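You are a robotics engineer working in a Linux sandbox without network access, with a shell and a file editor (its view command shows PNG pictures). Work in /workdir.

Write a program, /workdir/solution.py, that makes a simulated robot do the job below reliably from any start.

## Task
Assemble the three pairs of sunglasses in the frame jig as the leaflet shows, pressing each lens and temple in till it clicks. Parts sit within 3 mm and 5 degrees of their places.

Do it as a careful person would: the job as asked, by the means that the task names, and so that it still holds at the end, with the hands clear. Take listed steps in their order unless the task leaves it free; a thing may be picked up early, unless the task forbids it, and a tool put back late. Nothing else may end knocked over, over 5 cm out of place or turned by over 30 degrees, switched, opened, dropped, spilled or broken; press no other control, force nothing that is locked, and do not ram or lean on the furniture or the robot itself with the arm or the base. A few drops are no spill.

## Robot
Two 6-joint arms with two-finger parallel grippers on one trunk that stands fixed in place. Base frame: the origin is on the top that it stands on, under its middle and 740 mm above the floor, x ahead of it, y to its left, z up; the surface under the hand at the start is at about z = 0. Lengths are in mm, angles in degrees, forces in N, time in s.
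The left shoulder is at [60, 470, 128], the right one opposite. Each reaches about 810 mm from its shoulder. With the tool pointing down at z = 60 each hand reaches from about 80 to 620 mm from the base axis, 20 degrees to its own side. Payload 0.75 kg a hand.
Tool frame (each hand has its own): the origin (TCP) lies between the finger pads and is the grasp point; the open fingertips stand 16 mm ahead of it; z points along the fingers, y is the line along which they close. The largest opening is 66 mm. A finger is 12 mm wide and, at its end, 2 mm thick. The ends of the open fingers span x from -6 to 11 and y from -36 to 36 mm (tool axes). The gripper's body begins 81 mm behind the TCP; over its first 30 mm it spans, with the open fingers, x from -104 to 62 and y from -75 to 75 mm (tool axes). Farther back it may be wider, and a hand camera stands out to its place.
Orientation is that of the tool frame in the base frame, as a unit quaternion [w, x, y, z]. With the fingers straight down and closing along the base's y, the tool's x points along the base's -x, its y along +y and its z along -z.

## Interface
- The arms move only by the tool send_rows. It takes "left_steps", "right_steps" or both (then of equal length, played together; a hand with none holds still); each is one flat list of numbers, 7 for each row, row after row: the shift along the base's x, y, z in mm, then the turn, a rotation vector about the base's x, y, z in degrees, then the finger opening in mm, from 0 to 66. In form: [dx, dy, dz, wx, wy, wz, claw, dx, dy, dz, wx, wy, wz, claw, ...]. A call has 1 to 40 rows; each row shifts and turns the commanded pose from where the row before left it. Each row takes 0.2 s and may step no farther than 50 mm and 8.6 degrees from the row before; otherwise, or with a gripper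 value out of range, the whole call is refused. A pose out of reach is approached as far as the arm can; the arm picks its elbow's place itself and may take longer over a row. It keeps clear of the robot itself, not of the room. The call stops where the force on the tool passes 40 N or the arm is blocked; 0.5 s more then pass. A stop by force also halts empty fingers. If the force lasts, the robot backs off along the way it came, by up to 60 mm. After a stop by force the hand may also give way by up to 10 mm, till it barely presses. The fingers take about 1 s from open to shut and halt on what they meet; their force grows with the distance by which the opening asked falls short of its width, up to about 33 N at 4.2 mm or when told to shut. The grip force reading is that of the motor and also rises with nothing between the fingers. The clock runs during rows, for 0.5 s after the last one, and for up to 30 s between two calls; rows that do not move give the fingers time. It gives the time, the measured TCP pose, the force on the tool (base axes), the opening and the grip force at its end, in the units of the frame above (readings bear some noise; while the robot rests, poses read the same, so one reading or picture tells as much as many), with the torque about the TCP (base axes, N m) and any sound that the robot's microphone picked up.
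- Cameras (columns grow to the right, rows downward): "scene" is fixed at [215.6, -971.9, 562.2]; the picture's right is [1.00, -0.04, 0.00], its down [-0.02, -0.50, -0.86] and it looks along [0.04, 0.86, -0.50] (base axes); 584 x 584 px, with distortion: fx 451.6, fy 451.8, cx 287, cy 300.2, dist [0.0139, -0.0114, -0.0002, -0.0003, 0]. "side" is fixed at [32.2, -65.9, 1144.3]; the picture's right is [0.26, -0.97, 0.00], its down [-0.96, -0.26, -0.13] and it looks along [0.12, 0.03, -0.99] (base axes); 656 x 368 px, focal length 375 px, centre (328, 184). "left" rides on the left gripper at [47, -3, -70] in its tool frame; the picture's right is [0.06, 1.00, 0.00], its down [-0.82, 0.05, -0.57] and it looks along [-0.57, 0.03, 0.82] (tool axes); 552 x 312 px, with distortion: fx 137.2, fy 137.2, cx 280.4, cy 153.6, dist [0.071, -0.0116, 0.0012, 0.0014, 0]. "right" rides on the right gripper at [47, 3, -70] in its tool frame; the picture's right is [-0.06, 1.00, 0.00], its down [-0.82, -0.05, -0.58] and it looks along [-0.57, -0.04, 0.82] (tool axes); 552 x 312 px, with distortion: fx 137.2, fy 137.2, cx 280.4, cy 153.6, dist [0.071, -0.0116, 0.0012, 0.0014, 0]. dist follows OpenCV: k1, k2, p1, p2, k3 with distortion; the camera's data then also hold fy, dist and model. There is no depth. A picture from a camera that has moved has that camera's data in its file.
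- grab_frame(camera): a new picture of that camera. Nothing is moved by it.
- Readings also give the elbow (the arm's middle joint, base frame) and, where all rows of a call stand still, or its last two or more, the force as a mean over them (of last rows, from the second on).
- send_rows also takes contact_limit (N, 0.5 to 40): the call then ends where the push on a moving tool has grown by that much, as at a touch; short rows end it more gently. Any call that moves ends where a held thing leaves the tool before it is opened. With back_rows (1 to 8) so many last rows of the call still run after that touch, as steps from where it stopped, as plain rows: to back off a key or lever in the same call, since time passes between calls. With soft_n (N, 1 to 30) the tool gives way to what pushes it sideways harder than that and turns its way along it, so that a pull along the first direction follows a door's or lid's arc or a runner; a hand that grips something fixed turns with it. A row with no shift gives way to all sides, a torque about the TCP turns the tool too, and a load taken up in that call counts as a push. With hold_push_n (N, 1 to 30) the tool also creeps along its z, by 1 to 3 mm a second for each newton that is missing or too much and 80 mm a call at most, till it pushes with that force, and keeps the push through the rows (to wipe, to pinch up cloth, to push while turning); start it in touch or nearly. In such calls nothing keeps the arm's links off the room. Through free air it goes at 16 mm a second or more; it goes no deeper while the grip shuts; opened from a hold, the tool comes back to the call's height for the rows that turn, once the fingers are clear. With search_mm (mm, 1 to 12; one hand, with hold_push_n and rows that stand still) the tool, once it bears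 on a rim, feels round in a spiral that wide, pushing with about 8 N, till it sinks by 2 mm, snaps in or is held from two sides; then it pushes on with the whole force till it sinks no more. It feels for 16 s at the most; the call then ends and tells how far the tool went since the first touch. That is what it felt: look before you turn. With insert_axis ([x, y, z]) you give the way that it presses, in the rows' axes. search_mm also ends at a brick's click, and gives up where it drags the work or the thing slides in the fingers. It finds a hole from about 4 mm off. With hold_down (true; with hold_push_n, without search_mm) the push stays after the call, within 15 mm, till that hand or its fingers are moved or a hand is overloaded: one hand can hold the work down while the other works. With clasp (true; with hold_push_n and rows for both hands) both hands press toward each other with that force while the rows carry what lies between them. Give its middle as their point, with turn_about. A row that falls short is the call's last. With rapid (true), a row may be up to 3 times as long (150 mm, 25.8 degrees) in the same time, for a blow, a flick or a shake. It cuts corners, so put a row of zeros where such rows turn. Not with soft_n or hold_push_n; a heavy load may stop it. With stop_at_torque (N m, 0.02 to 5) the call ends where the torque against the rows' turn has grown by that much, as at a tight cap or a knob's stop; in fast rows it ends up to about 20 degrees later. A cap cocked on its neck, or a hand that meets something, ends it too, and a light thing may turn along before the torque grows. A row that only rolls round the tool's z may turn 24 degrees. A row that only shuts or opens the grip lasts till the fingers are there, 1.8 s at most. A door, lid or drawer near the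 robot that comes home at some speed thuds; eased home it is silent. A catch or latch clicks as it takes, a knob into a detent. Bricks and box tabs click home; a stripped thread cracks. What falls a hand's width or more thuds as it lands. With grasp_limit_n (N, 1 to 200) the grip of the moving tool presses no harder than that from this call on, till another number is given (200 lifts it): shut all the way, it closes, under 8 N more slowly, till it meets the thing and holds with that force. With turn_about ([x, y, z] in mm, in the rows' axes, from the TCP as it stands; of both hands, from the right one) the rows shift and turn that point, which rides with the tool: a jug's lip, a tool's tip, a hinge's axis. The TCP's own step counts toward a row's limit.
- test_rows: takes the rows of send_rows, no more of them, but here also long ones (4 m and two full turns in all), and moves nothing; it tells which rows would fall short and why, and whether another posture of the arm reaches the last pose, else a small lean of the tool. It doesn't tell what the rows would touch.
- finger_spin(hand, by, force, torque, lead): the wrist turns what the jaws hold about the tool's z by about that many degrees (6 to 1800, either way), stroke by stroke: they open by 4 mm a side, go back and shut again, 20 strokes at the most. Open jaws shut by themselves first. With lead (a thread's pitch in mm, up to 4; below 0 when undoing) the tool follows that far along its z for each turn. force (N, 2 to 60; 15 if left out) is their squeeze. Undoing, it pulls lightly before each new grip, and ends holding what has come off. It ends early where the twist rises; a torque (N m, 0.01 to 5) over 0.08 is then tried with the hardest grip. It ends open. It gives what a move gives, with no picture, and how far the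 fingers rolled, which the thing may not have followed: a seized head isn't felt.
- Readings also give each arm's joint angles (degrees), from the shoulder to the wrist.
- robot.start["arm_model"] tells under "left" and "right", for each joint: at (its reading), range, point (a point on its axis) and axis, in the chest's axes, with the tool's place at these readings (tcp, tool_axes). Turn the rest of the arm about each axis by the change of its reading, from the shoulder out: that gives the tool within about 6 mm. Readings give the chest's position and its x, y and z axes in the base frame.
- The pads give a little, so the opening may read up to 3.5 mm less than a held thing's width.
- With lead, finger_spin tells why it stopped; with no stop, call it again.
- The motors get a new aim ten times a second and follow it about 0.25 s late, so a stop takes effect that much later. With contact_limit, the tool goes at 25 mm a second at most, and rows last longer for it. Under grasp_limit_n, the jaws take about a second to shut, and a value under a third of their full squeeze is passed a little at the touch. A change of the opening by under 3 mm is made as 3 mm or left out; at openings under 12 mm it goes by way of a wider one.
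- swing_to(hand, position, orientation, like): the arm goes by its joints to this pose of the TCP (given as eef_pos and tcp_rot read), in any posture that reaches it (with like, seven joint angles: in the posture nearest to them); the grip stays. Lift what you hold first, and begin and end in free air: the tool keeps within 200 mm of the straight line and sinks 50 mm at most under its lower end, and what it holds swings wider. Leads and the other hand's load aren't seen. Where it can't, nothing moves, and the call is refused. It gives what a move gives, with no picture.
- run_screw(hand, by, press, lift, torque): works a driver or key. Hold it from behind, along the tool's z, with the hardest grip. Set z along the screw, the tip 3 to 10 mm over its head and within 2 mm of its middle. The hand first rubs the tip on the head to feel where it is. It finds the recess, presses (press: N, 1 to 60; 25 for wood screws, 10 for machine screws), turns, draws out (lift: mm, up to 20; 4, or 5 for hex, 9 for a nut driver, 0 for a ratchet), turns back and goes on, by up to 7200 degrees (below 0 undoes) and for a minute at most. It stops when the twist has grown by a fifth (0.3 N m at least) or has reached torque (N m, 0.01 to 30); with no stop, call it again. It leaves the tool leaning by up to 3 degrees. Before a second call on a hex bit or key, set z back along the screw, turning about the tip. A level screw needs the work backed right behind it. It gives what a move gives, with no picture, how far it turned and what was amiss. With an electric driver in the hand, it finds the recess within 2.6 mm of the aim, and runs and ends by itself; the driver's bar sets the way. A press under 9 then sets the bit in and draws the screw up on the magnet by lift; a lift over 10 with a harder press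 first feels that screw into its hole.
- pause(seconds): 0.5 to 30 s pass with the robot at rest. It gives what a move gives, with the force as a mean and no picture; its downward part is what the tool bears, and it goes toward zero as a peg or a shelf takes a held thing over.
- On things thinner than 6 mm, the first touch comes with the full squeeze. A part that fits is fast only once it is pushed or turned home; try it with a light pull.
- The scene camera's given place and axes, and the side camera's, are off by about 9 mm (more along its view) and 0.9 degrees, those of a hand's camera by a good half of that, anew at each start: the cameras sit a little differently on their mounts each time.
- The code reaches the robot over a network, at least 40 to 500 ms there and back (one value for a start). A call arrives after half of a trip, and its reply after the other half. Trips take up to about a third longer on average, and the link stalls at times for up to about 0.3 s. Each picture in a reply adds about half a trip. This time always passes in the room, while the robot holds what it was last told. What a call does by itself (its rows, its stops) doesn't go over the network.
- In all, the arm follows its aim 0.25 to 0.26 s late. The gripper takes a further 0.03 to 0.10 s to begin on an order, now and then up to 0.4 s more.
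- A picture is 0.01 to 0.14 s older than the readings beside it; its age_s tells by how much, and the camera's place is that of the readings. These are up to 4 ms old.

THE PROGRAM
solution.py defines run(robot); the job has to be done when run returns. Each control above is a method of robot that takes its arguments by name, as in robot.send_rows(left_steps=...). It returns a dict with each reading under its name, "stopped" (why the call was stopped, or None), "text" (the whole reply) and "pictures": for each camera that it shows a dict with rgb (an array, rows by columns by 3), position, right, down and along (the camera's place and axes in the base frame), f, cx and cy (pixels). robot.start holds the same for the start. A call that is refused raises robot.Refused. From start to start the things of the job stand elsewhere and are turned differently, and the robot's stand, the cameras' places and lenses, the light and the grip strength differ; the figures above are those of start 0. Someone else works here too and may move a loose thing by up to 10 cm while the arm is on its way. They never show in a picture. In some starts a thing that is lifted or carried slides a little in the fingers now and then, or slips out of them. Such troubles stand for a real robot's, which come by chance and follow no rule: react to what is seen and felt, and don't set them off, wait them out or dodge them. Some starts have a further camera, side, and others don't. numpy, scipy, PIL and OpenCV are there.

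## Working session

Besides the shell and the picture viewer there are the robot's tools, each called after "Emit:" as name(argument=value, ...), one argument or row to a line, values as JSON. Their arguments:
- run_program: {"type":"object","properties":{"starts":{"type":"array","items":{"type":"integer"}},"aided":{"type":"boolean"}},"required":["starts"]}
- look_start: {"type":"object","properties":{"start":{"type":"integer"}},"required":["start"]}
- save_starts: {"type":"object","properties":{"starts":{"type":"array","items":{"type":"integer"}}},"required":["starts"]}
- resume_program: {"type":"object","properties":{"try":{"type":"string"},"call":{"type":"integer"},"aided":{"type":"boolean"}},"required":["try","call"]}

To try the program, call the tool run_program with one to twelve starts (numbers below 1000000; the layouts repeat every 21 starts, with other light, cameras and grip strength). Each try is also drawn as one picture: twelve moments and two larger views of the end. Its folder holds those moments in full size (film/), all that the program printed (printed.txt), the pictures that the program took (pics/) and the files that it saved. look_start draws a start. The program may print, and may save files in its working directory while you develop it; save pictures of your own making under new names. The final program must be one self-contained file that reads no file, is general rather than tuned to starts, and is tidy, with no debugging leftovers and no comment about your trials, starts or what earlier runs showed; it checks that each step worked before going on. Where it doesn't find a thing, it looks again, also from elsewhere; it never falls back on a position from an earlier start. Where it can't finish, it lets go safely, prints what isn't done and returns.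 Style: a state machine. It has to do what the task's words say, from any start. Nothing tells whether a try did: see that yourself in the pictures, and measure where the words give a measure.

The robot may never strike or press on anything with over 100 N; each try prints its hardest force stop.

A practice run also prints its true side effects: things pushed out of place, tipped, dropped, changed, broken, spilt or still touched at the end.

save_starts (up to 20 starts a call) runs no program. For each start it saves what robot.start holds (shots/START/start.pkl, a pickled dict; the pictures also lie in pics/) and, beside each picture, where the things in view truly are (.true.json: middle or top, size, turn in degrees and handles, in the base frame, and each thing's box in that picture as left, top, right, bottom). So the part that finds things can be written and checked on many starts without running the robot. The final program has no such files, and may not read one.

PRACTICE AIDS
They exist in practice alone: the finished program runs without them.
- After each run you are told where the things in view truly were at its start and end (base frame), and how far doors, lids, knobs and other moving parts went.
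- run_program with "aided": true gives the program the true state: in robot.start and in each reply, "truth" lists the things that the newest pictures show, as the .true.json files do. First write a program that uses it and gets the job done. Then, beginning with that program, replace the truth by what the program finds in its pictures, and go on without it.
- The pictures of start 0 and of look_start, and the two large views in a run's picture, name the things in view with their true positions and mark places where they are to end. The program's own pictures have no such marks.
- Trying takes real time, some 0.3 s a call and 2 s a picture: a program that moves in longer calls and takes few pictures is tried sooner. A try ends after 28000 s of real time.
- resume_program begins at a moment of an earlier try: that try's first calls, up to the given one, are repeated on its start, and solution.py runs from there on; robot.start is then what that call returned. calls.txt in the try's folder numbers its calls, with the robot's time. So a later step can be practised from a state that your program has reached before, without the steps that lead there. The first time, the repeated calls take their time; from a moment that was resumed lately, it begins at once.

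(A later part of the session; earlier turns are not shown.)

Emit:
run_program(
  starts=[319,330,331,332,333,334,335,336,337,338,339,340],
)

```text
start 319: the program ran to its end; ended at 1557 s after 876 calls; force stops 0; side effects: none; picture: runs/076_start319/film.png
truly, at the start (base frame, mm): black sunglass front middle [331.0, 19.0, 18.0], turned -156.0 degrees; brown sunglass front middle [352.0, 169.0, 23.0], turned 139.0 degrees; red sunglass front middle [112.0, 248.0, 15.0], turned 152.0 degrees; green left-hand lens middle [430.0, -143.0, 25.0], turned -90.0 degrees; green right-hand lens middle [430.0, -217.0, 25.0], turned -90.0 degrees; orange left-hand lens middle [278.0, -143.0, 25.0], turned -90.0 degrees; orange right-hand lens middle [278.0, -217.0, 25.0], turned -90.0 degrees; grey left-hand lens middle [354.0, -143.0, 25.0], turned -90.0 degrees; grey right-hand lens middle [354.0, -217.0, 25.0], turned -90.0 degrees; black left-hand plug-in temple middle [547.0, -368.0, 4.0], turned 100.0 degrees; black right-hand plug-in temple middle [346.0, -448.0, 3.0], turned -85.0 degrees; brown left-hand plug-in temple middle [129.0, -111.0, 4.0], turned -60.0 degrees; brown right-hand plug-in temple middle [209.0, -317.0, 3.0], turned -45.0 degrees; red left-hand plug-in temple middle [111.0, -290.0, 4.0], turned 72.0 degrees; red right-hand plug-in temple middle [192.0, -365.0, 3.0], turned 150.0 degrees; lens rest middle [355.0, -180.0, 12.0], turned -90.0 degrees
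truly, at the end (base frame, mm): black sunglass front middle [275.0, 20.0, 18.0], turned -90.0 degrees; brown sunglass front middle [356.0, 20.0, 18.0], turned -90.0 degrees; red sunglass front middle [436.0, 20.0, 18.0], turned -90.0 degrees; green left-hand lens middle [274.0, 55.0, 15.0], turned -90.0 degrees; green right-hand lens middle [274.0, -15.0, 15.0], turned -89.0 degrees; orange left-hand lens middle [355.0, 54.0, 15.0], turned -90.0 degrees; orange right-hand lens middle [355.0, -15.0, 15.0], turned -90.0 degrees; grey left-hand lens middle [435.0, 54.0, 15.0], turned -90.0 degrees; grey right-hand lens middle [435.0, -15.0, 15.0], turned -90.0 degrees; black left-hand plug-in temple middle [270.0, 80.0, 92.0], turned -88.0 degrees; black right-hand plug-in temple middle [271.0, -40.0, 92.0], turned -91.0 degrees; brown left-hand plug-in temple middle [351.0, 80.0, 92.0], turned -90.0 degrees; brown right-hand plug-in temple middle [351.0, -40.0, 92.0], turned -92.0 degrees; red left-hand plug-in temple middle [431.0, 80.0, 92.0], turned -90.0 degrees; red right-hand plug-in temple middle [431.0, -40.0, 92.0], turned -90.0 degrees; new felt wheel middle [305.0, 540.0, 10.0], turned -90.0 degrees
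All three pairs are assembled.
Setbacks on the way: a lens has missed its eye.

start 330: the program ran to its end; ended at 1654 s after 1065 calls; force stops 0; side effects: none; picture: runs/076_start330/film.png
truly, at the start (base frame, mm): black sunglass front middle [334.0, -17.0, 18.0], turned -97.0 degrees; brown sunglass front middle [332.0, 335.0, 19.0], turned 139.0 degrees; red sunglass front middle [157.0, 144.0, 10.0], turned -150.0 degrees; green left-hand lens middle [430.0, -143.0, 25.0], turned -90.0 degrees; green right-hand lens middle [430.0, -217.0, 25.0], turned -90.0 degrees; orange left-hand lens middle [278.0, -143.0, 25.0], turned -90.0 degrees; orange right-hand lens middle [278.0, -217.0, 25.0], turned -90.0 degrees; grey left-hand lens middle [354.0, -143.0, 25.0], turned -90.0 degrees; grey right-hand lens middle [354.0, -217.0, 25.0], turned -90.0 degrees; black left-hand plug-in temple middle [140.0, -217.0, 4.0], turned -158.0 degrees; black right-hand plug-in temple middle [383.0, -302.0, 38.0], turned 9.0 degrees; brown left-hand plug-in temple middle [531.0, -286.0, 4.0], turned -61.0 degrees; brown right-hand plug-in temple middle [462.0, -460.0, 3.0], turned 100.0 degrees; red left-hand plug-in temple middle [203.0, -41.0, 4.0], turned -48.0 degrees; red right-hand plug-in temple middle [507.0, -415.0, 3.0], turned 66.0 degrees; temple holder middle [375.0, -322.0, 17.0], turned -90.0 degrees
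truly, at the end (base frame, mm): black sunglass front middle [275.0, 20.0, 18.0], turned -90.0 degrees; brown sunglass front middle [356.0, 19.0, 18.0], turned -90.0 degrees; red sunglass front middle [435.0, 20.0, 18.0], turned -90.0 degrees; green left-hand lens middle [274.0, 54.0, 15.0], turned -89.0 degrees; green right-hand lens middle [274.0, -15.0, 15.0], turned -90.0 degrees; orange left-hand lens middle [355.0, 54.0, 15.0], turned -90.0 degrees; orange right-hand lens middle [355.0, -15.0, 15.0], turned -91.0 degrees; grey left-hand lens middle [434.0, 55.0, 15.0], turned -90.0 degrees; grey right-hand lens middle [434.0, -14.0, 15.0], turned -90.0 degrees; black left-hand plug-in temple middle [270.0, 80.0, 92.0], turned -90.0 degrees; black right-hand plug-in temple middle [270.0, -41.0, 92.0], turned -90.0 degrees; brown left-hand plug-in temple middle [351.0, 80.0, 92.0], turned -91.0 degrees; brown right-hand plug-in temple middle [351.0, -40.0, 92.0], turned -92.0 degrees; red left-hand plug-in temple middle [430.0, 81.0, 92.0], turned -90.0 degrees; red right-hand plug-in temple middle [430.0, -40.0, 92.0], turned -90.0 degrees; temple holder middle [375.0, -322.0, 17.0], turned -90.0 degrees
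All three pairs are assembled.
Setbacks on the way: the temple did not click.

start 331: the program ran to its end; ended at 1507 s after 961 calls; force stops 0; side effects: none; picture: runs/076_start331/film.png
truly, at the start (base frame, mm): black sunglass front middle [314.0, -20.0, 18.0], turned 50.0 degrees; brown sunglass front middle [335.0, 213.0, 22.0], turned -54.0 degrees; red sunglass front middle [224.0, 322.0, 15.0], turned -154.0 degrees; green left-hand lens middle [436.0, -146.0, 25.0], turned -92.0 degrees; green right-hand lens middle [434.0, -219.0, 25.0], turned -92.0 degrees; orange left-hand lens middle [284.0, -142.0, 25.0], turned -92.0 degrees; orange right-hand lens middle [282.0, -215.0, 25.0], turned -92.0 degrees; grey left-hand lens middle [360.0, -144.0, 25.0], turned -92.0 degrees; grey right-hand lens middle [358.0, -217.0, 25.0], turned -92.0 degrees; black left-hand plug-in temple middle [173.0, -347.0, 4.0], turned -132.0 degrees; black right-hand plug-in temple middle [165.0, -224.0, 3.0], turned 149.0 degrees; brown left-hand plug-in temple middle [139.0, -132.0, 4.0], turned -93.0 degrees; brown right-hand plug-in temple middle [298.0, -435.0, 3.0], turned 3.0 degrees; red left-hand plug-in temple middle [555.0, -256.0, 4.0], turned -49.0 degrees; red right-hand plug-in temple middle [212.0, -406.0, 3.0], turned 10.0 degrees; cotton mop middle [415.0, 490.0, 9.0], turned -90.0 degrees
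truly, at the end (base frame, mm): black sunglass front middle [276.0, 20.0, 18.0], turned -90.0 degrees; brown sunglass front middle [355.0, 20.0, 18.0], turned -90.0 degrees; red sunglass front middle [435.0, 19.0, 18.0], turned -90.0 degrees; green left-hand lens middle [275.0, 54.0, 15.0], turned -90.0 degrees; green right-hand lens middle [275.0, -15.0, 15.0], turned -89.0 degrees; orange left-hand lens middle [355.0, 55.0, 15.0], turned -90.0 degrees; orange right-hand lens middle [354.0, -15.0, 15.0], turned -91.0 degrees; grey left-hand lens middle [434.0, 54.0, 15.0], turned -90.0 degrees; grey right-hand lens middle [434.0, -15.0, 15.0], turned -90.0 degrees; black left-hand plug-in temple middle [271.0, 80.0, 92.0], turned -90.0 degrees; black right-hand plug-in temple middle [271.0, -41.0, 92.0], turned -90.0 degrees; brown left-hand plug-in temple middle [351.0, 79.0, 92.0], turned -88.0 degrees; brown right-hand plug-in temple middle [350.0, -40.0, 92.0], turned -91.0 degrees; red left-hand plug-in temple middle [431.0, 79.0, 92.0], turned -88.0 degrees; red right-hand plug-in temple middle [431.0, -40.0, 92.0], turned -91.0 degrees; temple holder middle [375.0, -322.0, 17.0], turned -90.0 degrees
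All three pairs are assembled.

start 332: the program ran to its end; ended at 1801 s after 1012 calls; force stops 0; side effects: none; picture: runs/076_start332/film.png
truly, at the start (base frame, mm): black sunglass front middle [270.0, 288.0, 24.0], turned -14.0 degrees; brown sunglass front middle [266.0, 81.0, 24.0], turned 78.0 degrees; red sunglass front middle [448.0, 34.0, 18.0], turned 136.0 degrees; green left-hand lens middle [430.0, -143.0, 25.0], turned -90.0 degrees; green right-hand lens middle [430.0, -217.0, 25.0], turned -90.0 degrees; orange left-hand lens middle [278.0, -143.0, 25.0], turned -90.0 degrees; orange right-hand lens middle [278.0, -217.0, 25.0], turned -90.0 degrees; grey left-hand lens middle [354.0, -143.0, 25.0], turned -90.0 degrees; grey right-hand lens middle [354.0, -217.0, 25.0], turned -90.0 degrees; black left-hand plug-in temple middle [566.0, -265.0, 4.0], turned -139.0 degrees; black right-hand plug-in temple middle [270.0, -449.0, 3.0], turned 65.0 degrees; brown left-hand plug-in temple middle [86.0, -171.0, 4.0], turned -170.0 degrees; brown right-hand plug-in temple middle [210.0, -101.0, 3.0], turned -6.0 degrees; red left-hand plug-in temple middle [572.0, -381.0, 4.0], turned 129.0 degrees; red right-hand plug-in temple middle [503.0, -431.0, 3.0], turned -86.0 degrees; front rest middle [370.0, 268.0, 9.0], turned -92.0 degrees
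truly, at the end (base frame, mm): black sunglass front middle [276.0, 19.0, 18.0], turned -90.0 degrees; brown sunglass front middle [356.0, 21.0, 18.0], turned -90.0 degrees; red sunglass front middle [436.0, 20.0, 18.0], turned -90.0 degrees; green left-hand lens middle [275.0, 54.0, 15.0], turned -89.0 degrees; green right-hand lens middle [275.0, -15.0, 15.0], turned -90.0 degrees; orange left-hand lens middle [355.0, 55.0, 15.0], turned -90.0 degrees; orange right-hand lens middle [355.0, -14.0, 15.0], turned -90.0 degrees; grey left-hand lens middle [435.0, 55.0, 15.0], turned -90.0 degrees; grey right-hand lens middle [435.0, -14.0, 15.0], turned -90.0 degrees; black left-hand plug-in temple middle [271.0, 80.0, 92.0], turned -90.0 degrees; black right-hand plug-in temple middle [271.0, -40.0, 92.0], turned -92.0 degrees; brown left-hand plug-in temple middle [351.0, 81.0, 92.0], turned -90.0 degrees; brown right-hand plug-in temple middle [351.0, -40.0, 92.0], turned -90.0 degrees; red left-hand plug-in temple middle [431.0, 81.0, 92.0], turned -90.0 degrees; red right-hand plug-in temple middle [431.0, -40.0, 92.0], turned -90.0 degrees; temple holder middle [375.0, -322.0, 17.0], turned -90.0 degrees
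All three pairs are assembled.

start 333: the program ran to its end; ended at 1630 s after 944 calls; force stops 0; side effects: none; picture: runs/076_start333/film.png
truly, at the start (base frame, mm): black sunglass front middle [230.0, 160.0, 21.0], turned -176.0 degrees; brown sunglass front middle [307.0, -10.0, 18.0], turned 48.0 degrees; red sunglass front middle [439.0, 5.0, 22.0], turned -90.0 degrees; green left-hand lens middle [418.0, -204.0, 25.0], turned -90.0 degrees; green right-hand lens middle [419.0, -278.0, 25.0], turned -90.0 degrees; orange left-hand lens middle [266.0, -205.0, 25.0], turned -90.0 degrees; orange right-hand lens middle [267.0, -279.0, 25.0], turned -90.0 degrees; grey left-hand lens middle [342.0, -205.0, 25.0], turned -90.0 degrees; grey right-hand lens middle [343.0, -278.0, 25.0], turned -90.0 degrees; black left-hand plug-in temple middle [354.0, -133.0, 4.0], turned 58.0 degrees; black right-hand plug-in temple middle [517.0, -310.0, 6.0], turned -121.0 degrees; brown left-hand plug-in temple middle [476.0, -108.0, 4.0], turned 138.0 degrees; brown right-hand plug-in temple middle [286.0, -487.0, 3.0], turned 25.0 degrees; red left-hand plug-in temple middle [193.0, -249.0, 4.0], turned -26.0 degrees; red right-hand plug-in temple middle [435.0, -401.0, 3.0], turned -48.0 degrees; front rest middle [349.0, 181.0, 9.0], turned -90.0 degrees
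truly, at the end (base frame, mm): black sunglass front middle [275.0, -30.0, 18.0], turned -90.0 degrees; brown sunglass front middle [356.0, -31.0, 18.0], turned -90.0 degrees; red sunglass front middle [435.0, -31.0, 18.0], turned -90.0 degrees; green left-hand lens middle [274.0, 4.0, 15.0], turned -90.0 degrees; green right-hand lens middle [274.0, -65.0, 15.0], turned -89.0 degrees; orange left-hand lens middle [355.0, 4.0, 15.0], turned -90.0 degrees; orange right-hand lens middle [355.0, -65.0, 15.0], turned -90.0 degrees; grey left-hand lens middle [434.0, 4.0, 15.0], turned -90.0 degrees; grey right-hand lens middle [434.0, -65.0, 15.0], turned -89.0 degrees; black left-hand plug-in temple middle [271.0, 30.0, 92.0], turned -89.0 degrees; black right-hand plug-in temple middle [270.0, -90.0, 92.0], turned -90.0 degrees; brown left-hand plug-in temple middle [351.0, 29.0, 92.0], turned -89.0 degrees; brown right-hand plug-in temple middle [351.0, -91.0, 92.0], turned -90.0 degrees; red left-hand plug-in temple middle [430.0, 30.0, 92.0], turned -91.0 degrees; red right-hand plug-in temple middle [431.0, -90.0, 92.0], turned -92.0 degrees; temple holder middle [321.0, -387.0, 17.0], turned -93.0 degrees
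All three pairs are assembled.
Setbacks on the way: the front is not seen in its seat.

start 334: the program ran to its end; ended at 1460 s after 903 calls; force stops 0; side effects: none; picture: runs/076_start334/film.png
truly, at the start (base frame, mm): black sunglass front middle [339.0, 26.0, 18.0], turned -20.0 degrees; brown sunglass front middle [241.0, 214.0, 24.0], turned -115.0 degrees; red sunglass front middle [362.0, 323.0, 11.0], turned 148.0 degrees; green left-hand lens middle [423.0, -133.0, 25.0], turned -85.0 degrees; green right-hand lens middle [430.0, -206.0, 25.0], turned -85.0 degrees; orange left-hand lens middle [272.0, -147.0, 25.0], turned -85.0 degrees; orange right-hand lens middle [278.0, -220.0, 25.0], turned -85.0 degrees; grey left-hand lens middle [347.0, -140.0, 25.0], turned -85.0 degrees; grey right-hand lens middle [354.0, -213.0, 25.0], turned -85.0 degrees; black left-hand plug-in temple middle [528.0, -353.0, 3.0], turned 120.0 degrees; black right-hand plug-in temple middle [148.0, -326.0, 3.0], turned -19.0 degrees; brown left-hand plug-in temple middle [124.0, -302.0, 6.0], turned 180.0 degrees; brown right-hand plug-in temple middle [213.0, -144.0, 6.0], turned -112.0 degrees; red left-hand plug-in temple middle [445.0, -384.0, 6.0], turned 62.0 degrees; red right-hand plug-in temple middle [544.0, -289.0, 3.0], turned 151.0 degrees; lens rest middle [351.0, -177.0, 12.0], turned -85.0 degrees
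truly, at the end (base frame, mm): black sunglass front middle [276.0, 20.0, 18.0], turned -90.0 degrees; brown sunglass front middle [355.0, 19.0, 18.0], turned -90.0 degrees; red sunglass front middle [435.0, 20.0, 18.0], turned -90.0 degrees; green left-hand lens middle [275.0, 55.0, 15.0], turned -91.0 degrees; green right-hand lens middle [275.0, -14.0, 15.0], turned -90.0 degrees; orange left-hand lens middle [354.0, 54.0, 15.0], turned -90.0 degrees; orange right-hand lens middle [355.0, -15.0, 15.0], turned -91.0 degrees; grey left-hand lens middle [434.0, 54.0, 15.0], turned -90.0 degrees; grey right-hand lens middle [435.0, -15.0, 15.0], turned -90.0 degrees; black left-hand plug-in temple middle [271.0, 81.0, 92.0], turned -90.0 degrees; black right-hand plug-in temple middle [271.0, -39.0, 92.0], turned -91.0 degrees; brown left-hand plug-in temple middle [350.0, 80.0, 92.0], turned -90.0 degrees; brown right-hand plug-in temple middle [351.0, -40.0, 92.0], turned -92.0 degrees; red left-hand plug-in temple middle [430.0, 80.0, 92.0], turned -90.0 degrees; red right-hand plug-in temple middle [431.0, -40.0, 92.0], turned -91.0 degrees; temple holder middle [375.0, -322.0, 17.0], turned -90.0 degrees
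All three pairs are assembled.
Setbacks on the way: the right arm was stopped on its way (stopped in row 4 (right hand): the held thing left the tool; the commanded pose is now the measured one).

start 335: the program ran to its end; ended at 1629 s after 906 calls; force stops 0; side effects: none; picture: runs/076_start335/film.png
truly, at the start (base frame, mm): black sunglass front middle [189.0, 75.0, 13.0], turned 143.0 degrees; brown sunglass front middle [422.0, 171.0, 11.0], turned -8.0 degrees; red sunglass front middle [460.0, 357.0, 12.0], turned 151.0 degrees; green left-hand lens middle [420.0, -150.0, 25.0], turned -93.0 degrees; green right-hand lens middle [417.0, -223.0, 25.0], turned -93.0 degrees; orange left-hand lens middle [268.0, -142.0, 25.0], turned -93.0 degrees; orange right-hand lens middle [265.0, -216.0, 25.0], turned -93.0 degrees; grey left-hand lens middle [344.0, -146.0, 25.0], turned -93.0 degrees; grey right-hand lens middle [341.0, -219.0, 25.0], turned -93.0 degrees; black left-hand plug-in temple middle [436.0, -405.0, 4.0], turned 68.0 degrees; black right-hand plug-in temple middle [247.0, -297.0, 8.0], turned 134.0 degrees; brown left-hand plug-in temple middle [484.0, -70.0, 4.0], turned 144.0 degrees; brown right-hand plug-in temple middle [553.0, -285.0, 3.0], turned 156.0 degrees; red left-hand plug-in temple middle [271.0, -334.0, 4.0], turned -31.0 degrees; red right-hand plug-in temple middle [198.0, -208.0, 3.0], turned -44.0 degrees; cotton mop middle [415.0, 490.0, 9.0], turned -90.0 degrees
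truly, at the end (base frame, mm): black sunglass front middle [276.0, 20.0, 18.0], turned -90.0 degrees; brown sunglass front middle [356.0, 20.0, 18.0], turned -90.0 degrees; red sunglass front middle [436.0, 20.0, 18.0], turned -90.0 degrees; green left-hand lens middle [275.0, 55.0, 15.0], turned -89.0 degrees; green right-hand lens middle [275.0, -14.0, 15.0], turned -89.0 degrees; orange left-hand lens middle [355.0, 55.0, 15.0], turned -90.0 degrees; orange right-hand lens middle [355.0, -15.0, 15.0], turned -90.0 degrees; grey left-hand lens middle [435.0, 55.0, 15.0], turned -90.0 degrees; grey right-hand lens middle [435.0, -15.0, 15.0], turned -90.0 degrees; black left-hand plug-in temple middle [271.0, 80.0, 92.0], turned -89.0 degrees; black right-hand plug-in temple middle [271.0, -39.0, 92.0], turned -91.0 degrees; brown left-hand plug-in temple middle [351.0, 80.0, 92.0], turned -88.0 degrees; brown right-hand plug-in temple middle [351.0, -40.0, 92.0], turned -91.0 degrees; red left-hand plug-in temple middle [431.0, 80.0, 92.0], turned -90.0 degrees; red right-hand plug-in temple middle [431.0, -40.0, 92.0], turned -91.0 degrees; temple holder middle [375.0, -322.0, 17.0], turned -90.0 degrees
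All three pairs are assembled.

start 336: the program ran to its end; ended at 1487 s after 859 calls; force stops 0; side effects: none; picture: runs/076_start336/film.png
truly, at the start (base frame, mm): black sunglass front middle [256.0, 337.0, 16.0], turned 17.0 degrees; brown sunglass front middle [348.0, -28.0, 22.0], turned 28.0 degrees; red sunglass front middle [319.0, 95.0, 24.0], turned -21.0 degrees; green left-hand lens middle [430.0, -143.0, 25.0], turned -90.0 degrees; green right-hand lens middle [430.0, -217.0, 25.0], turned -90.0 degrees; orange left-hand lens middle [278.0, -143.0, 25.0], turned -90.0 degrees; orange right-hand lens middle [278.0, -217.0, 25.0], turned -90.0 degrees; grey left-hand lens middle [354.0, -143.0, 25.0], turned -90.0 degrees; grey right-hand lens middle [354.0, -217.0, 25.0], turned -90.0 degrees; black left-hand plug-in temple middle [110.0, -263.0, 4.0], turned -69.0 degrees; black right-hand plug-in temple middle [515.0, -427.0, 3.0], turned -87.0 degrees; brown left-hand plug-in temple middle [589.0, -312.0, 4.0], turned -61.0 degrees; brown right-hand plug-in temple middle [192.0, -120.0, 3.0], turned -80.0 degrees; red left-hand plug-in temple middle [267.0, -455.0, 4.0], turned -86.0 degrees; red right-hand plug-in temple middle [486.0, -351.0, 4.0], turned -19.0 degrees; temple holder middle [375.0, -322.0, 17.0], turned -90.0 degrees
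truly, at the end (base frame, mm): black sunglass front middle [276.0, 20.0, 18.0], turned -90.0 degrees; brown sunglass front middle [355.0, 20.0, 18.0], turned -90.0 degrees; red sunglass front middle [435.0, 20.0, 18.0], turned -90.0 degrees; green left-hand lens middle [275.0, 55.0, 15.0], turned -90.0 degrees; green right-hand lens middle [275.0, -15.0, 15.0], turned -90.0 degrees; orange left-hand lens middle [354.0, 55.0, 15.0], turned -90.0 degrees; orange right-hand lens middle [354.0, -14.0, 15.0], turned -90.0 degrees; grey left-hand lens middle [434.0, 54.0, 15.0], turned -90.0 degrees; grey right-hand lens middle [434.0, -15.0, 15.0], turned -90.0 degrees; black left-hand plug-in temple middle [271.0, 80.0, 92.0], turned -89.0 degrees; black right-hand plug-in temple middle [271.0, -40.0, 92.0], turned -92.0 degrees; brown left-hand plug-in temple middle [350.0, 81.0, 92.0], turned -91.0 degrees; brown right-hand plug-in temple middle [350.0, -40.0, 92.0], turned -91.0 degrees; red left-hand plug-in temple middle [430.0, 80.0, 92.0], turned -90.0 degrees; red right-hand plug-in temple middle [430.0, -40.0, 92.0], turned -92.0 degrees; temple holder middle [375.0, -322.0, 17.0], turned -90.0 degrees
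All three pairs are assembled.

start 337: the program ran to its end; ended at 1358 s after 888 calls; force stops 0; side effects: none; picture: runs/076_start337/film.png
truly, at the start (base frame, mm): black sunglass front middle [201.0, 43.0, 6.0], turned -98.0 degrees; brown sunglass front middle [230.0, 237.0, 10.0], turned 113.0 degrees; red sunglass front middle [322.0, 81.0, 21.0], turned -89.0 degrees; green left-hand lens middle [430.0, -193.0, 25.0], turned -90.0 degrees; green right-hand lens middle [430.0, -267.0, 25.0], turned -90.0 degrees; orange left-hand lens middle [278.0, -193.0, 25.0], turned -90.0 degrees; orange right-hand lens middle [278.0, -267.0, 25.0], turned -90.0 degrees; grey left-hand lens middle [354.0, -193.0, 25.0], turned -90.0 degrees; grey right-hand lens middle [354.0, -267.0, 25.0], turned -90.0 degrees; black left-hand plug-in temple middle [288.0, -459.0, 4.0], turned 37.0 degrees; black right-hand plug-in temple middle [606.0, -361.0, 3.0], turned 133.0 degrees; brown left-hand plug-in temple middle [220.0, -390.0, 4.0], turned 110.0 degrees; brown right-hand plug-in temple middle [283.0, -483.0, 2.0], turned -93.0 degrees; red left-hand plug-in temple middle [231.0, -100.0, 7.0], turned -68.0 degrees; red right-hand plug-in temple middle [94.0, -134.0, 3.0], turned -56.0 degrees; temple holder middle [375.0, -372.0, 17.0], turned -90.0 degrees
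truly, at the end (base frame, mm): black sunglass front middle [276.0, -29.0, 18.0], turned -90.0 degrees; brown sunglass front middle [356.0, -30.0, 18.0], turned -90.0 degrees; red sunglass front middle [435.0, -30.0, 18.0], turned -90.0 degrees; green left-hand lens middle [275.0, 5.0, 15.0], turned -90.0 degrees; green right-hand lens middle [275.0, -64.0, 15.0], turned -90.0 degrees; orange left-hand lens middle [355.0, 5.0, 15.0], turned -90.0 degrees; orange right-hand lens middle [355.0, -64.0, 15.0], turned -90.0 degrees; grey left-hand lens middle [434.0, 5.0, 15.0], turned -90.0 degrees; grey right-hand lens middle [434.0, -64.0, 15.0], turned -90.0 degrees; black left-hand plug-in temple middle [271.0, 31.0, 92.0], turned -90.0 degrees; black right-hand plug-in temple middle [271.0, -90.0, 92.0], turned -90.0 degrees; brown left-hand plug-in temple middle [351.0, 30.0, 92.0], turned -88.0 degrees; brown right-hand plug-in temple middle [351.0, -89.0, 92.0], turned -92.0 degrees; red left-hand plug-in temple middle [430.0, 31.0, 92.0], turned -91.0 degrees; red right-hand plug-in temple middle [431.0, -90.0, 92.0], turned -91.0 degrees; temple holder middle [375.0, -372.0, 17.0], turned -90.0 degrees
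All three pairs are assembled.
Setbacks on the way: the fingers did not get hold of a front.

start 338: the program ran to its end; ended at 1637 s after 1059 calls; force stops 0; side effects: none; picture: runs/076_start338/film.png
truly, at the start (base frame, mm): black sunglass front middle [339.0, 246.0, 24.0], turned 82.0 degrees; brown sunglass front middle [469.0, 316.0, 16.0], turned 171.0 degrees; red sunglass front middle [376.0, -41.0, 23.0], turned -165.0 degrees; green left-hand lens middle [430.0, -143.0, 25.0], turned -90.0 degrees; green right-hand lens middle [430.0, -217.0, 25.0], turned -90.0 degrees; orange left-hand lens middle [278.0, -143.0, 25.0], turned -90.0 degrees; orange right-hand lens middle [278.0, -217.0, 25.0], turned -90.0 degrees; grey left-hand lens middle [354.0, -143.0, 25.0], turned -90.0 degrees; grey right-hand lens middle [354.0, -217.0, 25.0], turned -90.0 degrees; black left-hand plug-in temple middle [352.0, -419.0, 3.0], turned 145.0 degrees; black right-hand plug-in temple middle [311.0, -377.0, 3.0], turned -112.0 degrees; brown left-hand plug-in temple middle [515.0, -276.0, 4.0], turned -60.0 degrees; brown right-hand plug-in temple middle [222.0, -85.0, 3.0], turned 177.0 degrees; red left-hand plug-in temple middle [609.0, -347.0, 4.0], turned -68.0 degrees; red right-hand plug-in temple middle [164.0, -319.0, 3.0], turned -150.0 degrees; temple holder middle [375.0, -322.0, 17.0], turned -90.0 degrees
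truly, at the end (base frame, mm): black sunglass front middle [275.0, 20.0, 18.0], turned -90.0 degrees; brown sunglass front middle [356.0, 21.0, 18.0], turned -90.0 degrees; red sunglass front middle [436.0, 20.0, 18.0], turned -90.0 degrees; green left-hand lens middle [275.0, 55.0, 15.0], turned -90.0 degrees; green right-hand lens middle [274.0, -15.0, 15.0], turned -90.0 degrees; orange left-hand lens middle [355.0, 55.0, 15.0], turned -90.0 degrees; orange right-hand lens middle [355.0, -14.0, 15.0], turned -90.0 degrees; grey left-hand lens middle [435.0, 55.0, 15.0], turned -90.0 degrees; grey right-hand lens middle [435.0, -14.0, 15.0], turned -90.0 degrees; black left-hand plug-in temple middle [271.0, 80.0, 92.0], turned -90.0 degrees; black right-hand plug-in temple middle [271.0, -40.0, 92.0], turned -92.0 degrees; brown left-hand plug-in temple middle [351.0, 81.0, 92.0], turned -90.0 degrees; brown right-hand plug-in temple middle [351.0, -39.0, 92.0], turned -92.0 degrees; red left-hand plug-in temple middle [431.0, 80.0, 92.0], turned -89.0 degrees; red right-hand plug-in temple middle [431.0, -40.0, 92.0], turned -90.0 degrees; temple holder middle [373.0, -322.0, 17.0], turned -90.0 degrees
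All three pairs are assembled.
Setbacks on the way: the temple did not click.

start 339: the program ran to its end; ended at 1909 s after 1014 calls; force stops 0; side effects: none; picture: runs/076_start339/film.png
truly, at the start (base frame, mm): black sunglass front middle [311.0, -17.0, 18.0], turned 175.0 degrees; brown sunglass front middle [328.0, 274.0, 23.0], turned -180.0 degrees; red sunglass front middle [293.0, 81.0, 24.0], turned 179.0 degrees; green left-hand lens middle [397.0, -138.0, 25.0], turned -85.0 degrees; green right-hand lens middle [404.0, -211.0, 25.0], turned -85.0 degrees; orange left-hand lens middle [246.0, -151.0, 25.0], turned -85.0 degrees; orange right-hand lens middle [253.0, -225.0, 25.0], turned -85.0 degrees; grey left-hand lens middle [322.0, -145.0, 25.0], turned -85.0 degrees; grey right-hand lens middle [328.0, -218.0, 25.0], turned -85.0 degrees; black left-hand plug-in temple middle [156.0, -301.0, 4.0], turned 64.0 degrees; black right-hand plug-in temple middle [413.0, -449.0, 3.0], turned 115.0 degrees; brown left-hand plug-in temple middle [552.0, -243.0, 4.0], turned -117.0 degrees; brown right-hand plug-in temple middle [393.0, -455.0, 12.0], turned 124.0 degrees; red left-hand plug-in temple middle [585.0, -316.0, 4.0], turned -30.0 degrees; red right-hand plug-in temple middle [552.0, -384.0, 3.0], turned 179.0 degrees; cotton mop middle [415.0, 490.0, 9.0], turned -90.0 degrees
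truly, at the end (base frame, mm): black sunglass front middle [276.0, 21.0, 18.0], turned -90.0 degrees; brown sunglass front middle [355.0, 20.0, 18.0], turned -90.0 degrees; red sunglass front middle [435.0, 19.0, 18.0], turned -90.0 degrees; green left-hand lens middle [275.0, 55.0, 15.0], turned -90.0 degrees; green right-hand lens middle [275.0, -14.0, 15.0], turned -89.0 degrees; orange left-hand lens middle [354.0, 55.0, 15.0], turned -90.0 degrees; orange right-hand lens middle [354.0, -15.0, 15.0], turned -90.0 degrees; grey left-hand lens middle [434.0, 54.0, 15.0], turned -90.0 degrees; grey right-hand lens middle [434.0, -15.0, 15.0], turned -90.0 degrees; black left-hand plug-in temple middle [271.0, 80.0, 92.0], turned -89.0 degrees; black right-hand plug-in temple middle [271.0, -40.0, 92.0], turned -90.0 degrees; brown left-hand plug-in temple middle [350.0, 80.0, 92.0], turned -91.0 degrees; brown right-hand plug-in temple middle [350.0, -40.0, 92.0], turned -90.0 degrees; red left-hand plug-in temple middle [430.0, 79.0, 92.0], turned -89.0 degrees; red right-hand plug-in temple middle [430.0, -39.0, 92.0], turned -95.0 degrees; temple holder middle [375.0, -322.0, 17.0], turned -90.0 degrees
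All three pairs are assembled.

start 340: the program ran to its end; ended at 1851 s after 1020 calls; force stops 0; side effects: none; picture: runs/076_start340/film.png
truly, at the start (base frame, mm): black sunglass front middle [331.0, 19.0, 18.0], turned -156.0 degrees; brown sunglass front middle [352.0, 169.0, 23.0], turned 139.0 degrees; red sunglass front middle [112.0, 248.0, 15.0], turned 152.0 degrees; green left-hand lens middle [430.0, -143.0, 25.0], turned -90.0 degrees; green right-hand lens middle [430.0, -217.0, 25.0], turned -90.0 degrees; orange left-hand lens middle [278.0, -143.0, 25.0], turned -90.0 degrees; orange right-hand lens middle [278.0, -217.0, 25.0], turned -90.0 degrees; grey left-hand lens middle [354.0, -143.0, 25.0], turned -90.0 degrees; grey right-hand lens middle [354.0, -217.0, 25.0], turned -90.0 degrees; black left-hand plug-in temple middle [547.0, -368.0, 4.0], turned 100.0 degrees; black right-hand plug-in temple middle [346.0, -448.0, 3.0], turned -85.0 degrees; brown left-hand plug-in temple middle [129.0, -111.0, 4.0], turned -60.0 degrees; brown right-hand plug-in temple middle [209.0, -317.0, 3.0], turned -45.0 degrees; red left-hand plug-in temple middle [111.0, -290.0, 4.0], turned 72.0 degrees; red right-hand plug-in temple middle [192.0, -365.0, 3.0], turned 150.0 degrees; temple holder middle [436.0, -351.0, 17.0], turned -89.0 degrees
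truly, at the end (base frame, mm): black sunglass front middle [276.0, 19.0, 18.0], turned -90.0 degrees; brown sunglass front middle [356.0, 19.0, 18.0], turned -90.0 degrees; red sunglass front middle [435.0, 20.0, 18.0], turned -90.0 degrees; green left-hand lens middle [275.0, 54.0, 15.0], turned -90.0 degrees; green right-hand lens middle [275.0, -15.0, 15.0], turned -90.0 degrees; orange left-hand lens middle [355.0, 54.0, 15.0], turned -90.0 degrees; orange right-hand lens middle [355.0, -15.0, 15.0], turned -90.0 degrees; grey left-hand lens middle [435.0, 55.0, 15.0], turned -90.0 degrees; grey right-hand lens middle [435.0, -15.0, 15.0], turned -90.0 degrees; black left-hand plug-in temple middle [271.0, 79.0, 92.0], turned -89.0 degrees; black right-hand plug-in temple middle [271.0, -41.0, 92.0], turned -91.0 degrees; brown left-hand plug-in temple middle [351.0, 79.0, 92.0], turned -88.0 degrees; brown right-hand plug-in temple middle [351.0, -41.0, 92.0], turned -90.0 degrees; red left-hand plug-in temple middle [431.0, 80.0, 92.0], turned -87.0 degrees; red right-hand plug-in temple middle [431.0, -40.0, 92.0], turned -90.0 degrees; new felt wheel middle [305.0, 540.0, 10.0], turned -90.0 degrees
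All three pairs are assembled.
```

```bash
cd /workdir && cmp solution.py final_076.py && ls runs/076_start339 && ls runs/076_start339/pics | tail -5 && tail -5 runs/076_start339/calls.txt | cut -c1-200; cat runs/076_start339/printed.txt
```

```text
calls.txt
film
film.png
pics
printed.txt
solution.py
978_right.png
987_right.json
987_right.png
989_right.json
989_right.png
1010 1899.0 s grab_frame
1011 1902.1 s send_rows
1012 1902.6 s grab_frame
1013 1907.9 s send_rows
1014 1909.1 s swing_to
All three pairs are assembled.
```

View /workdir/runs/076_start339/film.png

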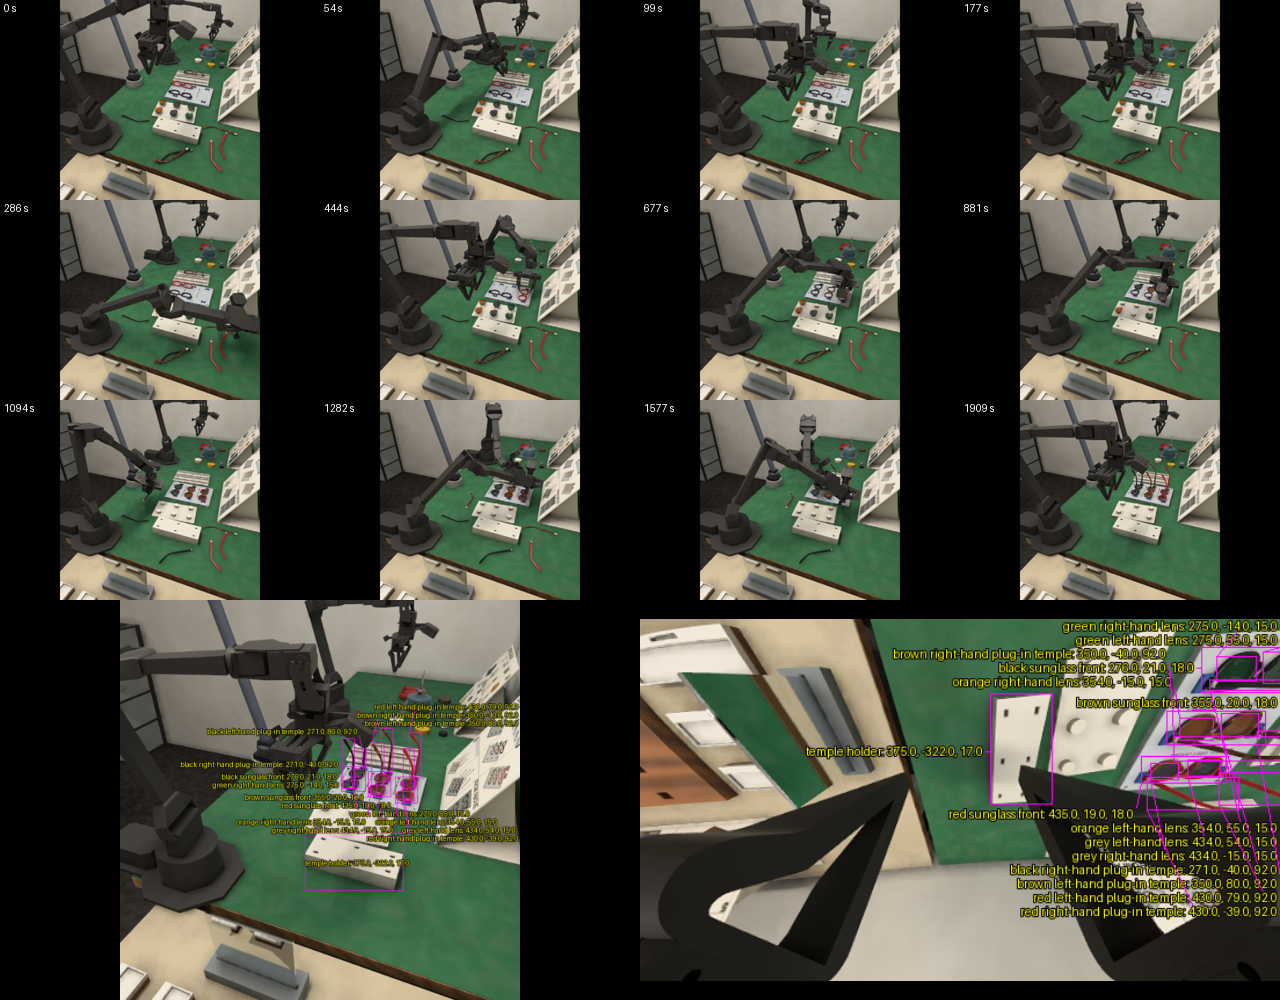

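```bash
cd /workdir && cat t104.py | head -30; python t104.py 076_start339 880 1014 2>&1 | tail -50 | cut -c1-170
```

```text
import sys,glob,json,os,numpy as np
run,a,b=sys.argv[1],int(sys.argv[2]),int(sys.argv[3])
C=[l.split() for l in open(f'runs/{run}/calls.txt') if l.split()[0].isdigit()]
G=[(int(c[0]),float(c[1])) for c in C if c[3]=='grab_frame']
F=[f for f in sorted(glob.glob(f'runs/{run}/pics/*.json'),key=lambda f:int(os.path.basename(f).split('_')[0])) if int(os.path.basename(f).split('_')[0])>0]
print(len(G),len(F))
for f,g in zip(F,G):
    n=int(os.path.basename(f).split('_')[0])
    if a<=n<=b:
        j=json.load(open(f)); print(os.path.basename(f)[:-5],g,j['position'],np.round(j['along'],1).tolist())
199 199
880_right (818, 1581.0) [424.5, -138.8, 87.0] [0.2, 1.0, 0.1]
883_right (821, 1585.0) [424.1, -139.8, 66.4] [0.2, 1.0, 0.1]
884_left (822, 1585.6) [305.7, -25.3, 65.5] [1.0, -0.1, 0.2]
906_right (844, 1625.3) [168.8, -166.5, 125.6] [0.1, 0.1, -1.0]
911_right (849, 1635.6) [170.3, -164.1, 124.9] [0.1, 0.1, -1.0]
913_right (851, 1640.7) [356.3, -138.1, 93.4] [0.0, 1.0, 0.0]
921_right (859, 1656.1) [356.0, -137.0, 70.9] [0.0, 1.0, 0.0]
922_left (860, 1656.7) [225.1, -25.4, 67.8] [1.0, -0.1, 0.2]
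926_right (863, 1661.1) [360.4, -138.3, 94.1] [0.0, 1.0, 0.0]
934_right (871, 1672.7) [359.9, -137.7, 74.5] [0.0, 1.0, -0.0]
935_left (872, 1673.3) [225.2, -25.0, 65.5] [1.0, -0.1, 0.2]
949_right (886, 1692.3) [361.2, -138.8, 95.4] [-0.0, 1.0, -0.0]
954_right (891, 1698.7) [362.1, -137.5, 75.7] [-0.0, 1.0, -0.0]
955_left (892, 1699.2) [225.0, -24.8, 63.3] [1.0, -0.1, 0.2]
978_right (915, 1741.2) [441.0, -407.2, 126.1] [-0.2, -0.1, -1.0]
987_right (923, 1754.1) [445.0, -406.5, 131.9] [-0.2, -0.1, -1.0]
989_right (925, 1762.3) [271.1, -140.8, 80.6] [0.0, 1.0, 0.1]
1000_right (936, 1781.7) [271.7, -140.2, 57.7] [0.0, 1.0, 0.1]
1001_left (937, 1782.2) [191.1, 10.1, 58.8] [0.8, -0.6, 0.2]
1004_right (940, 1786.8) [281.1, -141.3, 80.5] [-0.0, 1.0, 0.1]
1011_right (947, 1795.7) [279.8, -141.2, 60.0] [-0.0, 1.0, 0.1]
1012_left (948, 1796.4) [191.0, 9.8, 57.8] [0.8, -0.6, 0.2]
```

```bash
cd /workdir && sed -n 107,140p src/h_handling.py; grep -n "def pressing" -A22 src/d_arm.py; grep -n "def relax" -A10 src/d_arm.py; cat t105.py
```

```text
    print('   jig', found.score, found.count, difference(found.pose, np.eye(4)))  # dev
    return found.pose


def register(room, shot, front):
    """The small step from the jig's frame to that of the arm that took a picture of a seated front."""
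    shot, = without([shot], [part for part in room.parts if part.kind == "temple" or not part.done], 2)
    shot.free &= 1 - shot.cover(SEATS, np.eye(4), 1)
    found = fit_part(front, [shot], front.pose, information(1.5, 1.5, 1.2, 0.3, 0.3, 0.3))
    print('   front', shot.n, found.score, found.count, difference(found.pose, front.pose))  # dev
    if found.score < 0.5:
        front.known, front.looks = False, 0
        raise Setback("the front is not seen in its seat")
    return found.pose @ inverse(front.pose)


def measure_plug(room, arm, front, watched):
    """Measures how the arm holds a temple, with both cameras if it is watched; gives the step to the arm's frame."""
    temple, shots = arm.load, [arm.look()]
    temple.pose = arm.pose @ inverse(arm.grip)
    step = register(room, shots[0], front)
    if watched:
        shot = arm.other.look()
        shot.free &= 1 - shot.cover(fingers(arm.opening), arm.pose, 3)
        shot.pose = step @ inverse(register(room, shot, front)) @ shot.pose
        shots.append(shot)
    stem = Model(temple.model.pieces[2:])
    found = fit(lambda at, reach: [group for shot in shots for group in stem.observe(shot, at, reach)],
                temple.pose, held_within(arm.pose, temple.pose, [1.5, 0.6, 1.5, 1, 2.5, 1]), (4, 2.5, 1.5, 1, 0.7))
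    print('   plug', found.score, found.count, difference(found.pose, temple.pose), inverse(found.pose)[:3, :3] @ (shots[-1].pose[:3, 3] - found.pose[:3, 3]))  # dev
    if found.score < 0.75:
        raise Setback("a temple does not sit in the fingers as it should")
    arm.grip, temple.pose = inverse(found.pose) @ arm.pose, found.pose
    temple.leftness += 3 * leftness(temple, shots[1:])
232:    def pressing(self, step, most=32):
233-        """Presses down harder and harder till a click is heard, yielding each force."""
234-        base = self.friction.aim(self.q, self.line(raised(self.pose, -1), 6)[1][-1])
235-        for force in range(step, most + 1, step):
236-            if self.clicked or not self.play(self.paced([base + self.strain(np.array([0, 0, -force]))] * 3)):
237-                return
238-            yield force
239-
240-    def relax(self):
241-        """Puts each aim in the middle of its joint's band, so that the arm neither presses nor creeps."""
242-        self.drive([self.friction.aim(self.q)])
243-
244-    def lift_off(self, height):
245-        self.relax()
246-        self.glide(raised(self.pose, height), 8)
247-
248-    def touch(self, goal, force):
249-        """Sets the fingertips down at a pose with a light push."""
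250-        self.descend(raised(goal, 8), PADS, 2.5)
251-        self.glide(goal, 3, np.array([0, 0, -force]))
252-
253-    def feel(self, goal):
254-        """Where the fingertips meet what lies at a pose."""
240:    def relax(self):
241-        """Puts each aim in the middle of its joint's band, so that the arm neither presses nor creeps."""
242-        self.drive([self.friction.aim(self.q)])
243-
244-    def lift_off(self, height):
245-        self.relax()
246-        self.glide(raised(self.pose, height), 8)
247-
248-    def touch(self, goal, force):
249-        """Sets the fingertips down at a pose with a light push."""
250-        self.descend(raised(goal, 8), PADS, 2.5)
import sys,glob,os,cv2,numpy as np
from util import sheet
run=sys.argv[1]; k=float(sys.argv[2]); cols=int(sys.argv[3]); crop=[int(v) for v in sys.argv[4].split(',')]; ims=[]
for n in sys.argv[5:]:
    f=glob.glob(f'runs/{run}/pics/{int(n):03d}_*.png')[0]; im=cv2.imread(f)[crop[1]:crop[3],crop[0]:crop[2]]
    im=cv2.resize((255*(im/255)**.75).astype(np.uint8),None,fx=k,fy=k,interpolation=cv2.INTER_CUBIC)
    ims.append(cv2.putText(im,os.path.basename(f)[:-4],(5,22),0,.7,(0,255,255),2))
if os.path.exists('v/a.png'): os.remove('v/a.png')
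sheet(ims,'v/a.png',cols,1,False)
```

```bash
cd /workdir && python t104.py 076_start339 820 905 | cut -c1-150; sed -n 805,840p runs/076_start339/calls.txt | tr '\n' ';' | cut -c1-1200; python t105.py 076_start339 2 2 126,20,426,260 880 883 884
```

```text
199 199
827_right (767, 1490.2) [280.5, -8.7, 87.9] [-0.0, 1.0, 0.1]
832_right (772, 1496.7) [279.7, -9.9, 66.4] [-0.0, 1.0, 0.1]
833_left (773, 1497.3) [162.3, 119.7, 65.0] [0.9, -0.3, 0.2]
853_right (792, 1534.1) [530.2, -345.7, 124.5] [-0.0, -0.2, -1.0]
863_right (802, 1550.0) [529.9, -344.9, 127.7] [-0.0, -0.2, -1.0]
865_right (804, 1557.8) [437.7, -140.6, 86.9] [0.1, 1.0, 0.1]
875_right (814, 1576.1) [435.4, -141.3, 65.3] [0.1, 1.0, 0.0]
876_left (815, 1576.7) [306.2, -25.4, 66.7] [1.0, -0.1, 0.2]
880_right (818, 1581.0) [424.5, -138.8, 87.0] [0.2, 1.0, 0.1]
883_right (821, 1585.0) [424.1, -139.8, 66.4] [0.2, 1.0, 0.1]
884_left (822, 1585.6) [305.7, -25.3, 65.5] [1.0, -0.1, 0.2]
805 1564.7 s send_rows;806 1566.6 s send_rows;807 1567.9 s send_rows;808 1569.2 s send_rows;809 1570.5 s send_rows;810 1571.8 s send_rows;811 1573.0 s send_rows;812 1574.3 s send_rows;813 1575.6 s send_rows;814 1576.1 s grab_frame;815 1576.7 s grab_frame;816 1578.8 s send_rows;817 1580.7 s send_rows;818 1581.0 s grab_frame;819 1583.3 s send_rows;820 1584.6 s send_rows;821 1585.0 s grab_frame;822 1585.6 s grab_frame;823 1587.1 s send_rows;824 1588.4 s send_rows;825 1589.7 s send_rows;826 1591.0 s send_rows;827 1592.3 s send_rows;828 1593.6 s send_rows;829 1594.9 s send_rows;830 1596.4 s send_rows;831 1597.9 s send_rows;832 1599.4 s send_rows;833 1600.8 s send_rows;834 1602.3 s send_rows;835 1603.9 s send_rows;836 1605.4 s send_rows;837 1606.9 s send_rows;838 1608.2 s send_rows;839 1610.5 s send_rows;840 1613.0 s send_rows;
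```

View /workdir/v/a.png

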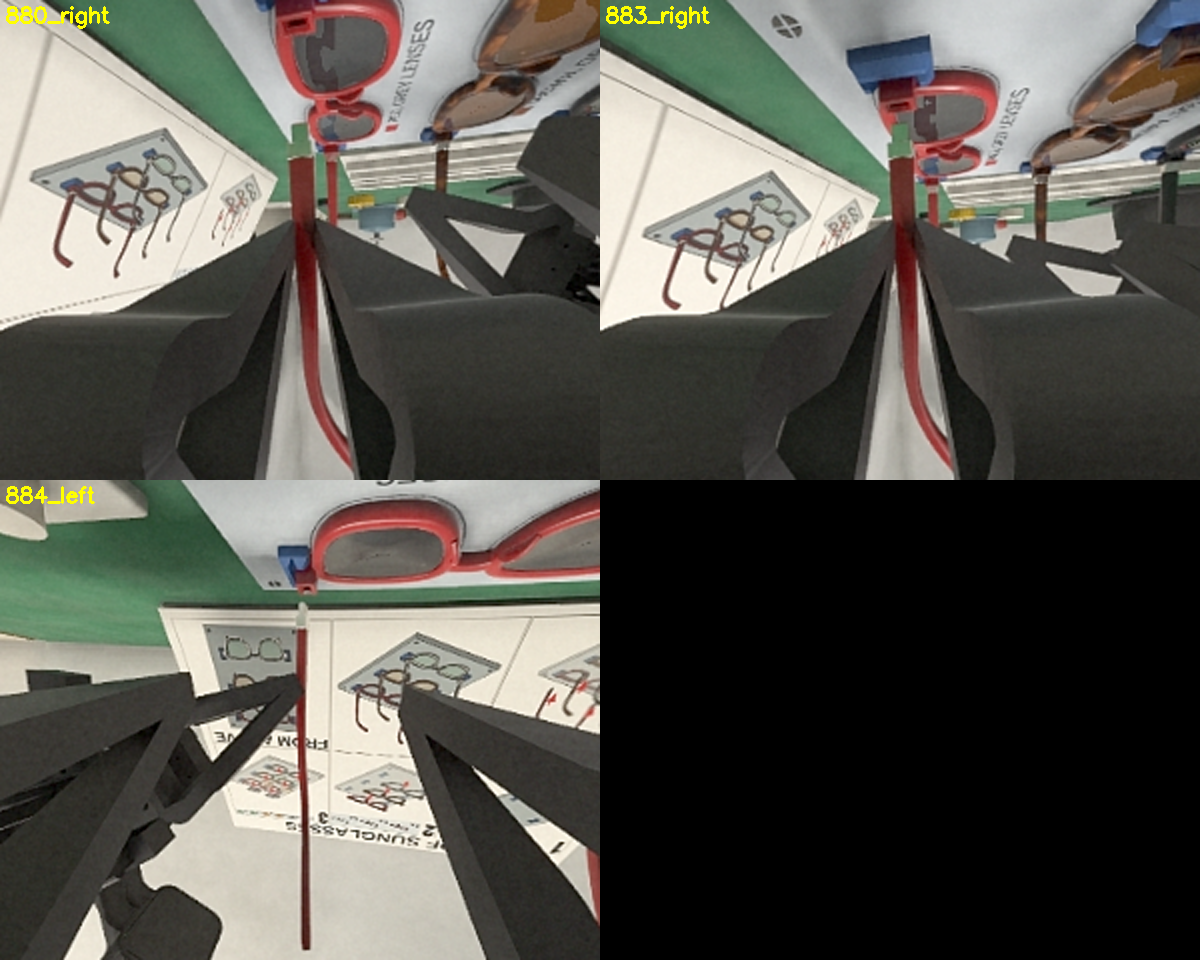

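```bash
cd /workdir && cmp solution.py runs/076_start340/solution.py && echo "same as tried"; grep -n "open(\|pickle\|truth\|np.load\|imread\|imwrite\|# dev" solution.py; grep -n "#" solution.py | cut -c1-150 | head -50; grep -n -i "trial\|practice\|earlier run\|debug" solution.py
```

```text
same as tried
12:# ---------------------------------------------------------------- poses (mm, degrees)
88:# ---------------------------------------------------------------- arm kinematics
143:# ---------------------------------------------------------------- shapes of the things
176:# The jig's frame: origin at mat level under the middle station, x towards the fronts' top edge.
204:# A front lies on its face, its left eye at +y. A lens has the axes of its front.
244:# A temple stands on its plug, its hook towards -x. Knots of the right one: x, y, z, half width, half thickness.
265:# The hand, in the tool's frame.
295:# ---------------------------------------------------------------- pictures
370:# ---------------------------------------------------------------- fitting models to pictures
494:# ---------------------------------------------------------------- searching in views from above
595:# ---------------------------------------------------------------- an arm
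933:# ---------------------------------------------------------------- calibration on the fingers and the jig
975:CALIBRATION_VIEWS = [  # point on the jig, distance, yaw, tilt, lean and finger opening, for the right arm
1025:# ---------------------------------------------------------------- the parts, and keeping clear of things
1209:# ---------------------------------------------------------------- finding the fixtures and the parts
1445:# ---------------------------------------------------------------- looking closely
1584:# ---------------------------------------------------------------- planning how to take a part and where to put it
1824:# ---------------------------------------------------------------- the job, as a state machine
1883:    # ------------------------------------------------------------ getting to know the workplace
1959:    # ------------------------------------------------------------ deciding
2042:    # ------------------------------------------------------------ taking and laying down
2144:    # ------------------------------------------------------------ assembling
2331:    # ------------------------------------------------------------ setbacks and the end
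```

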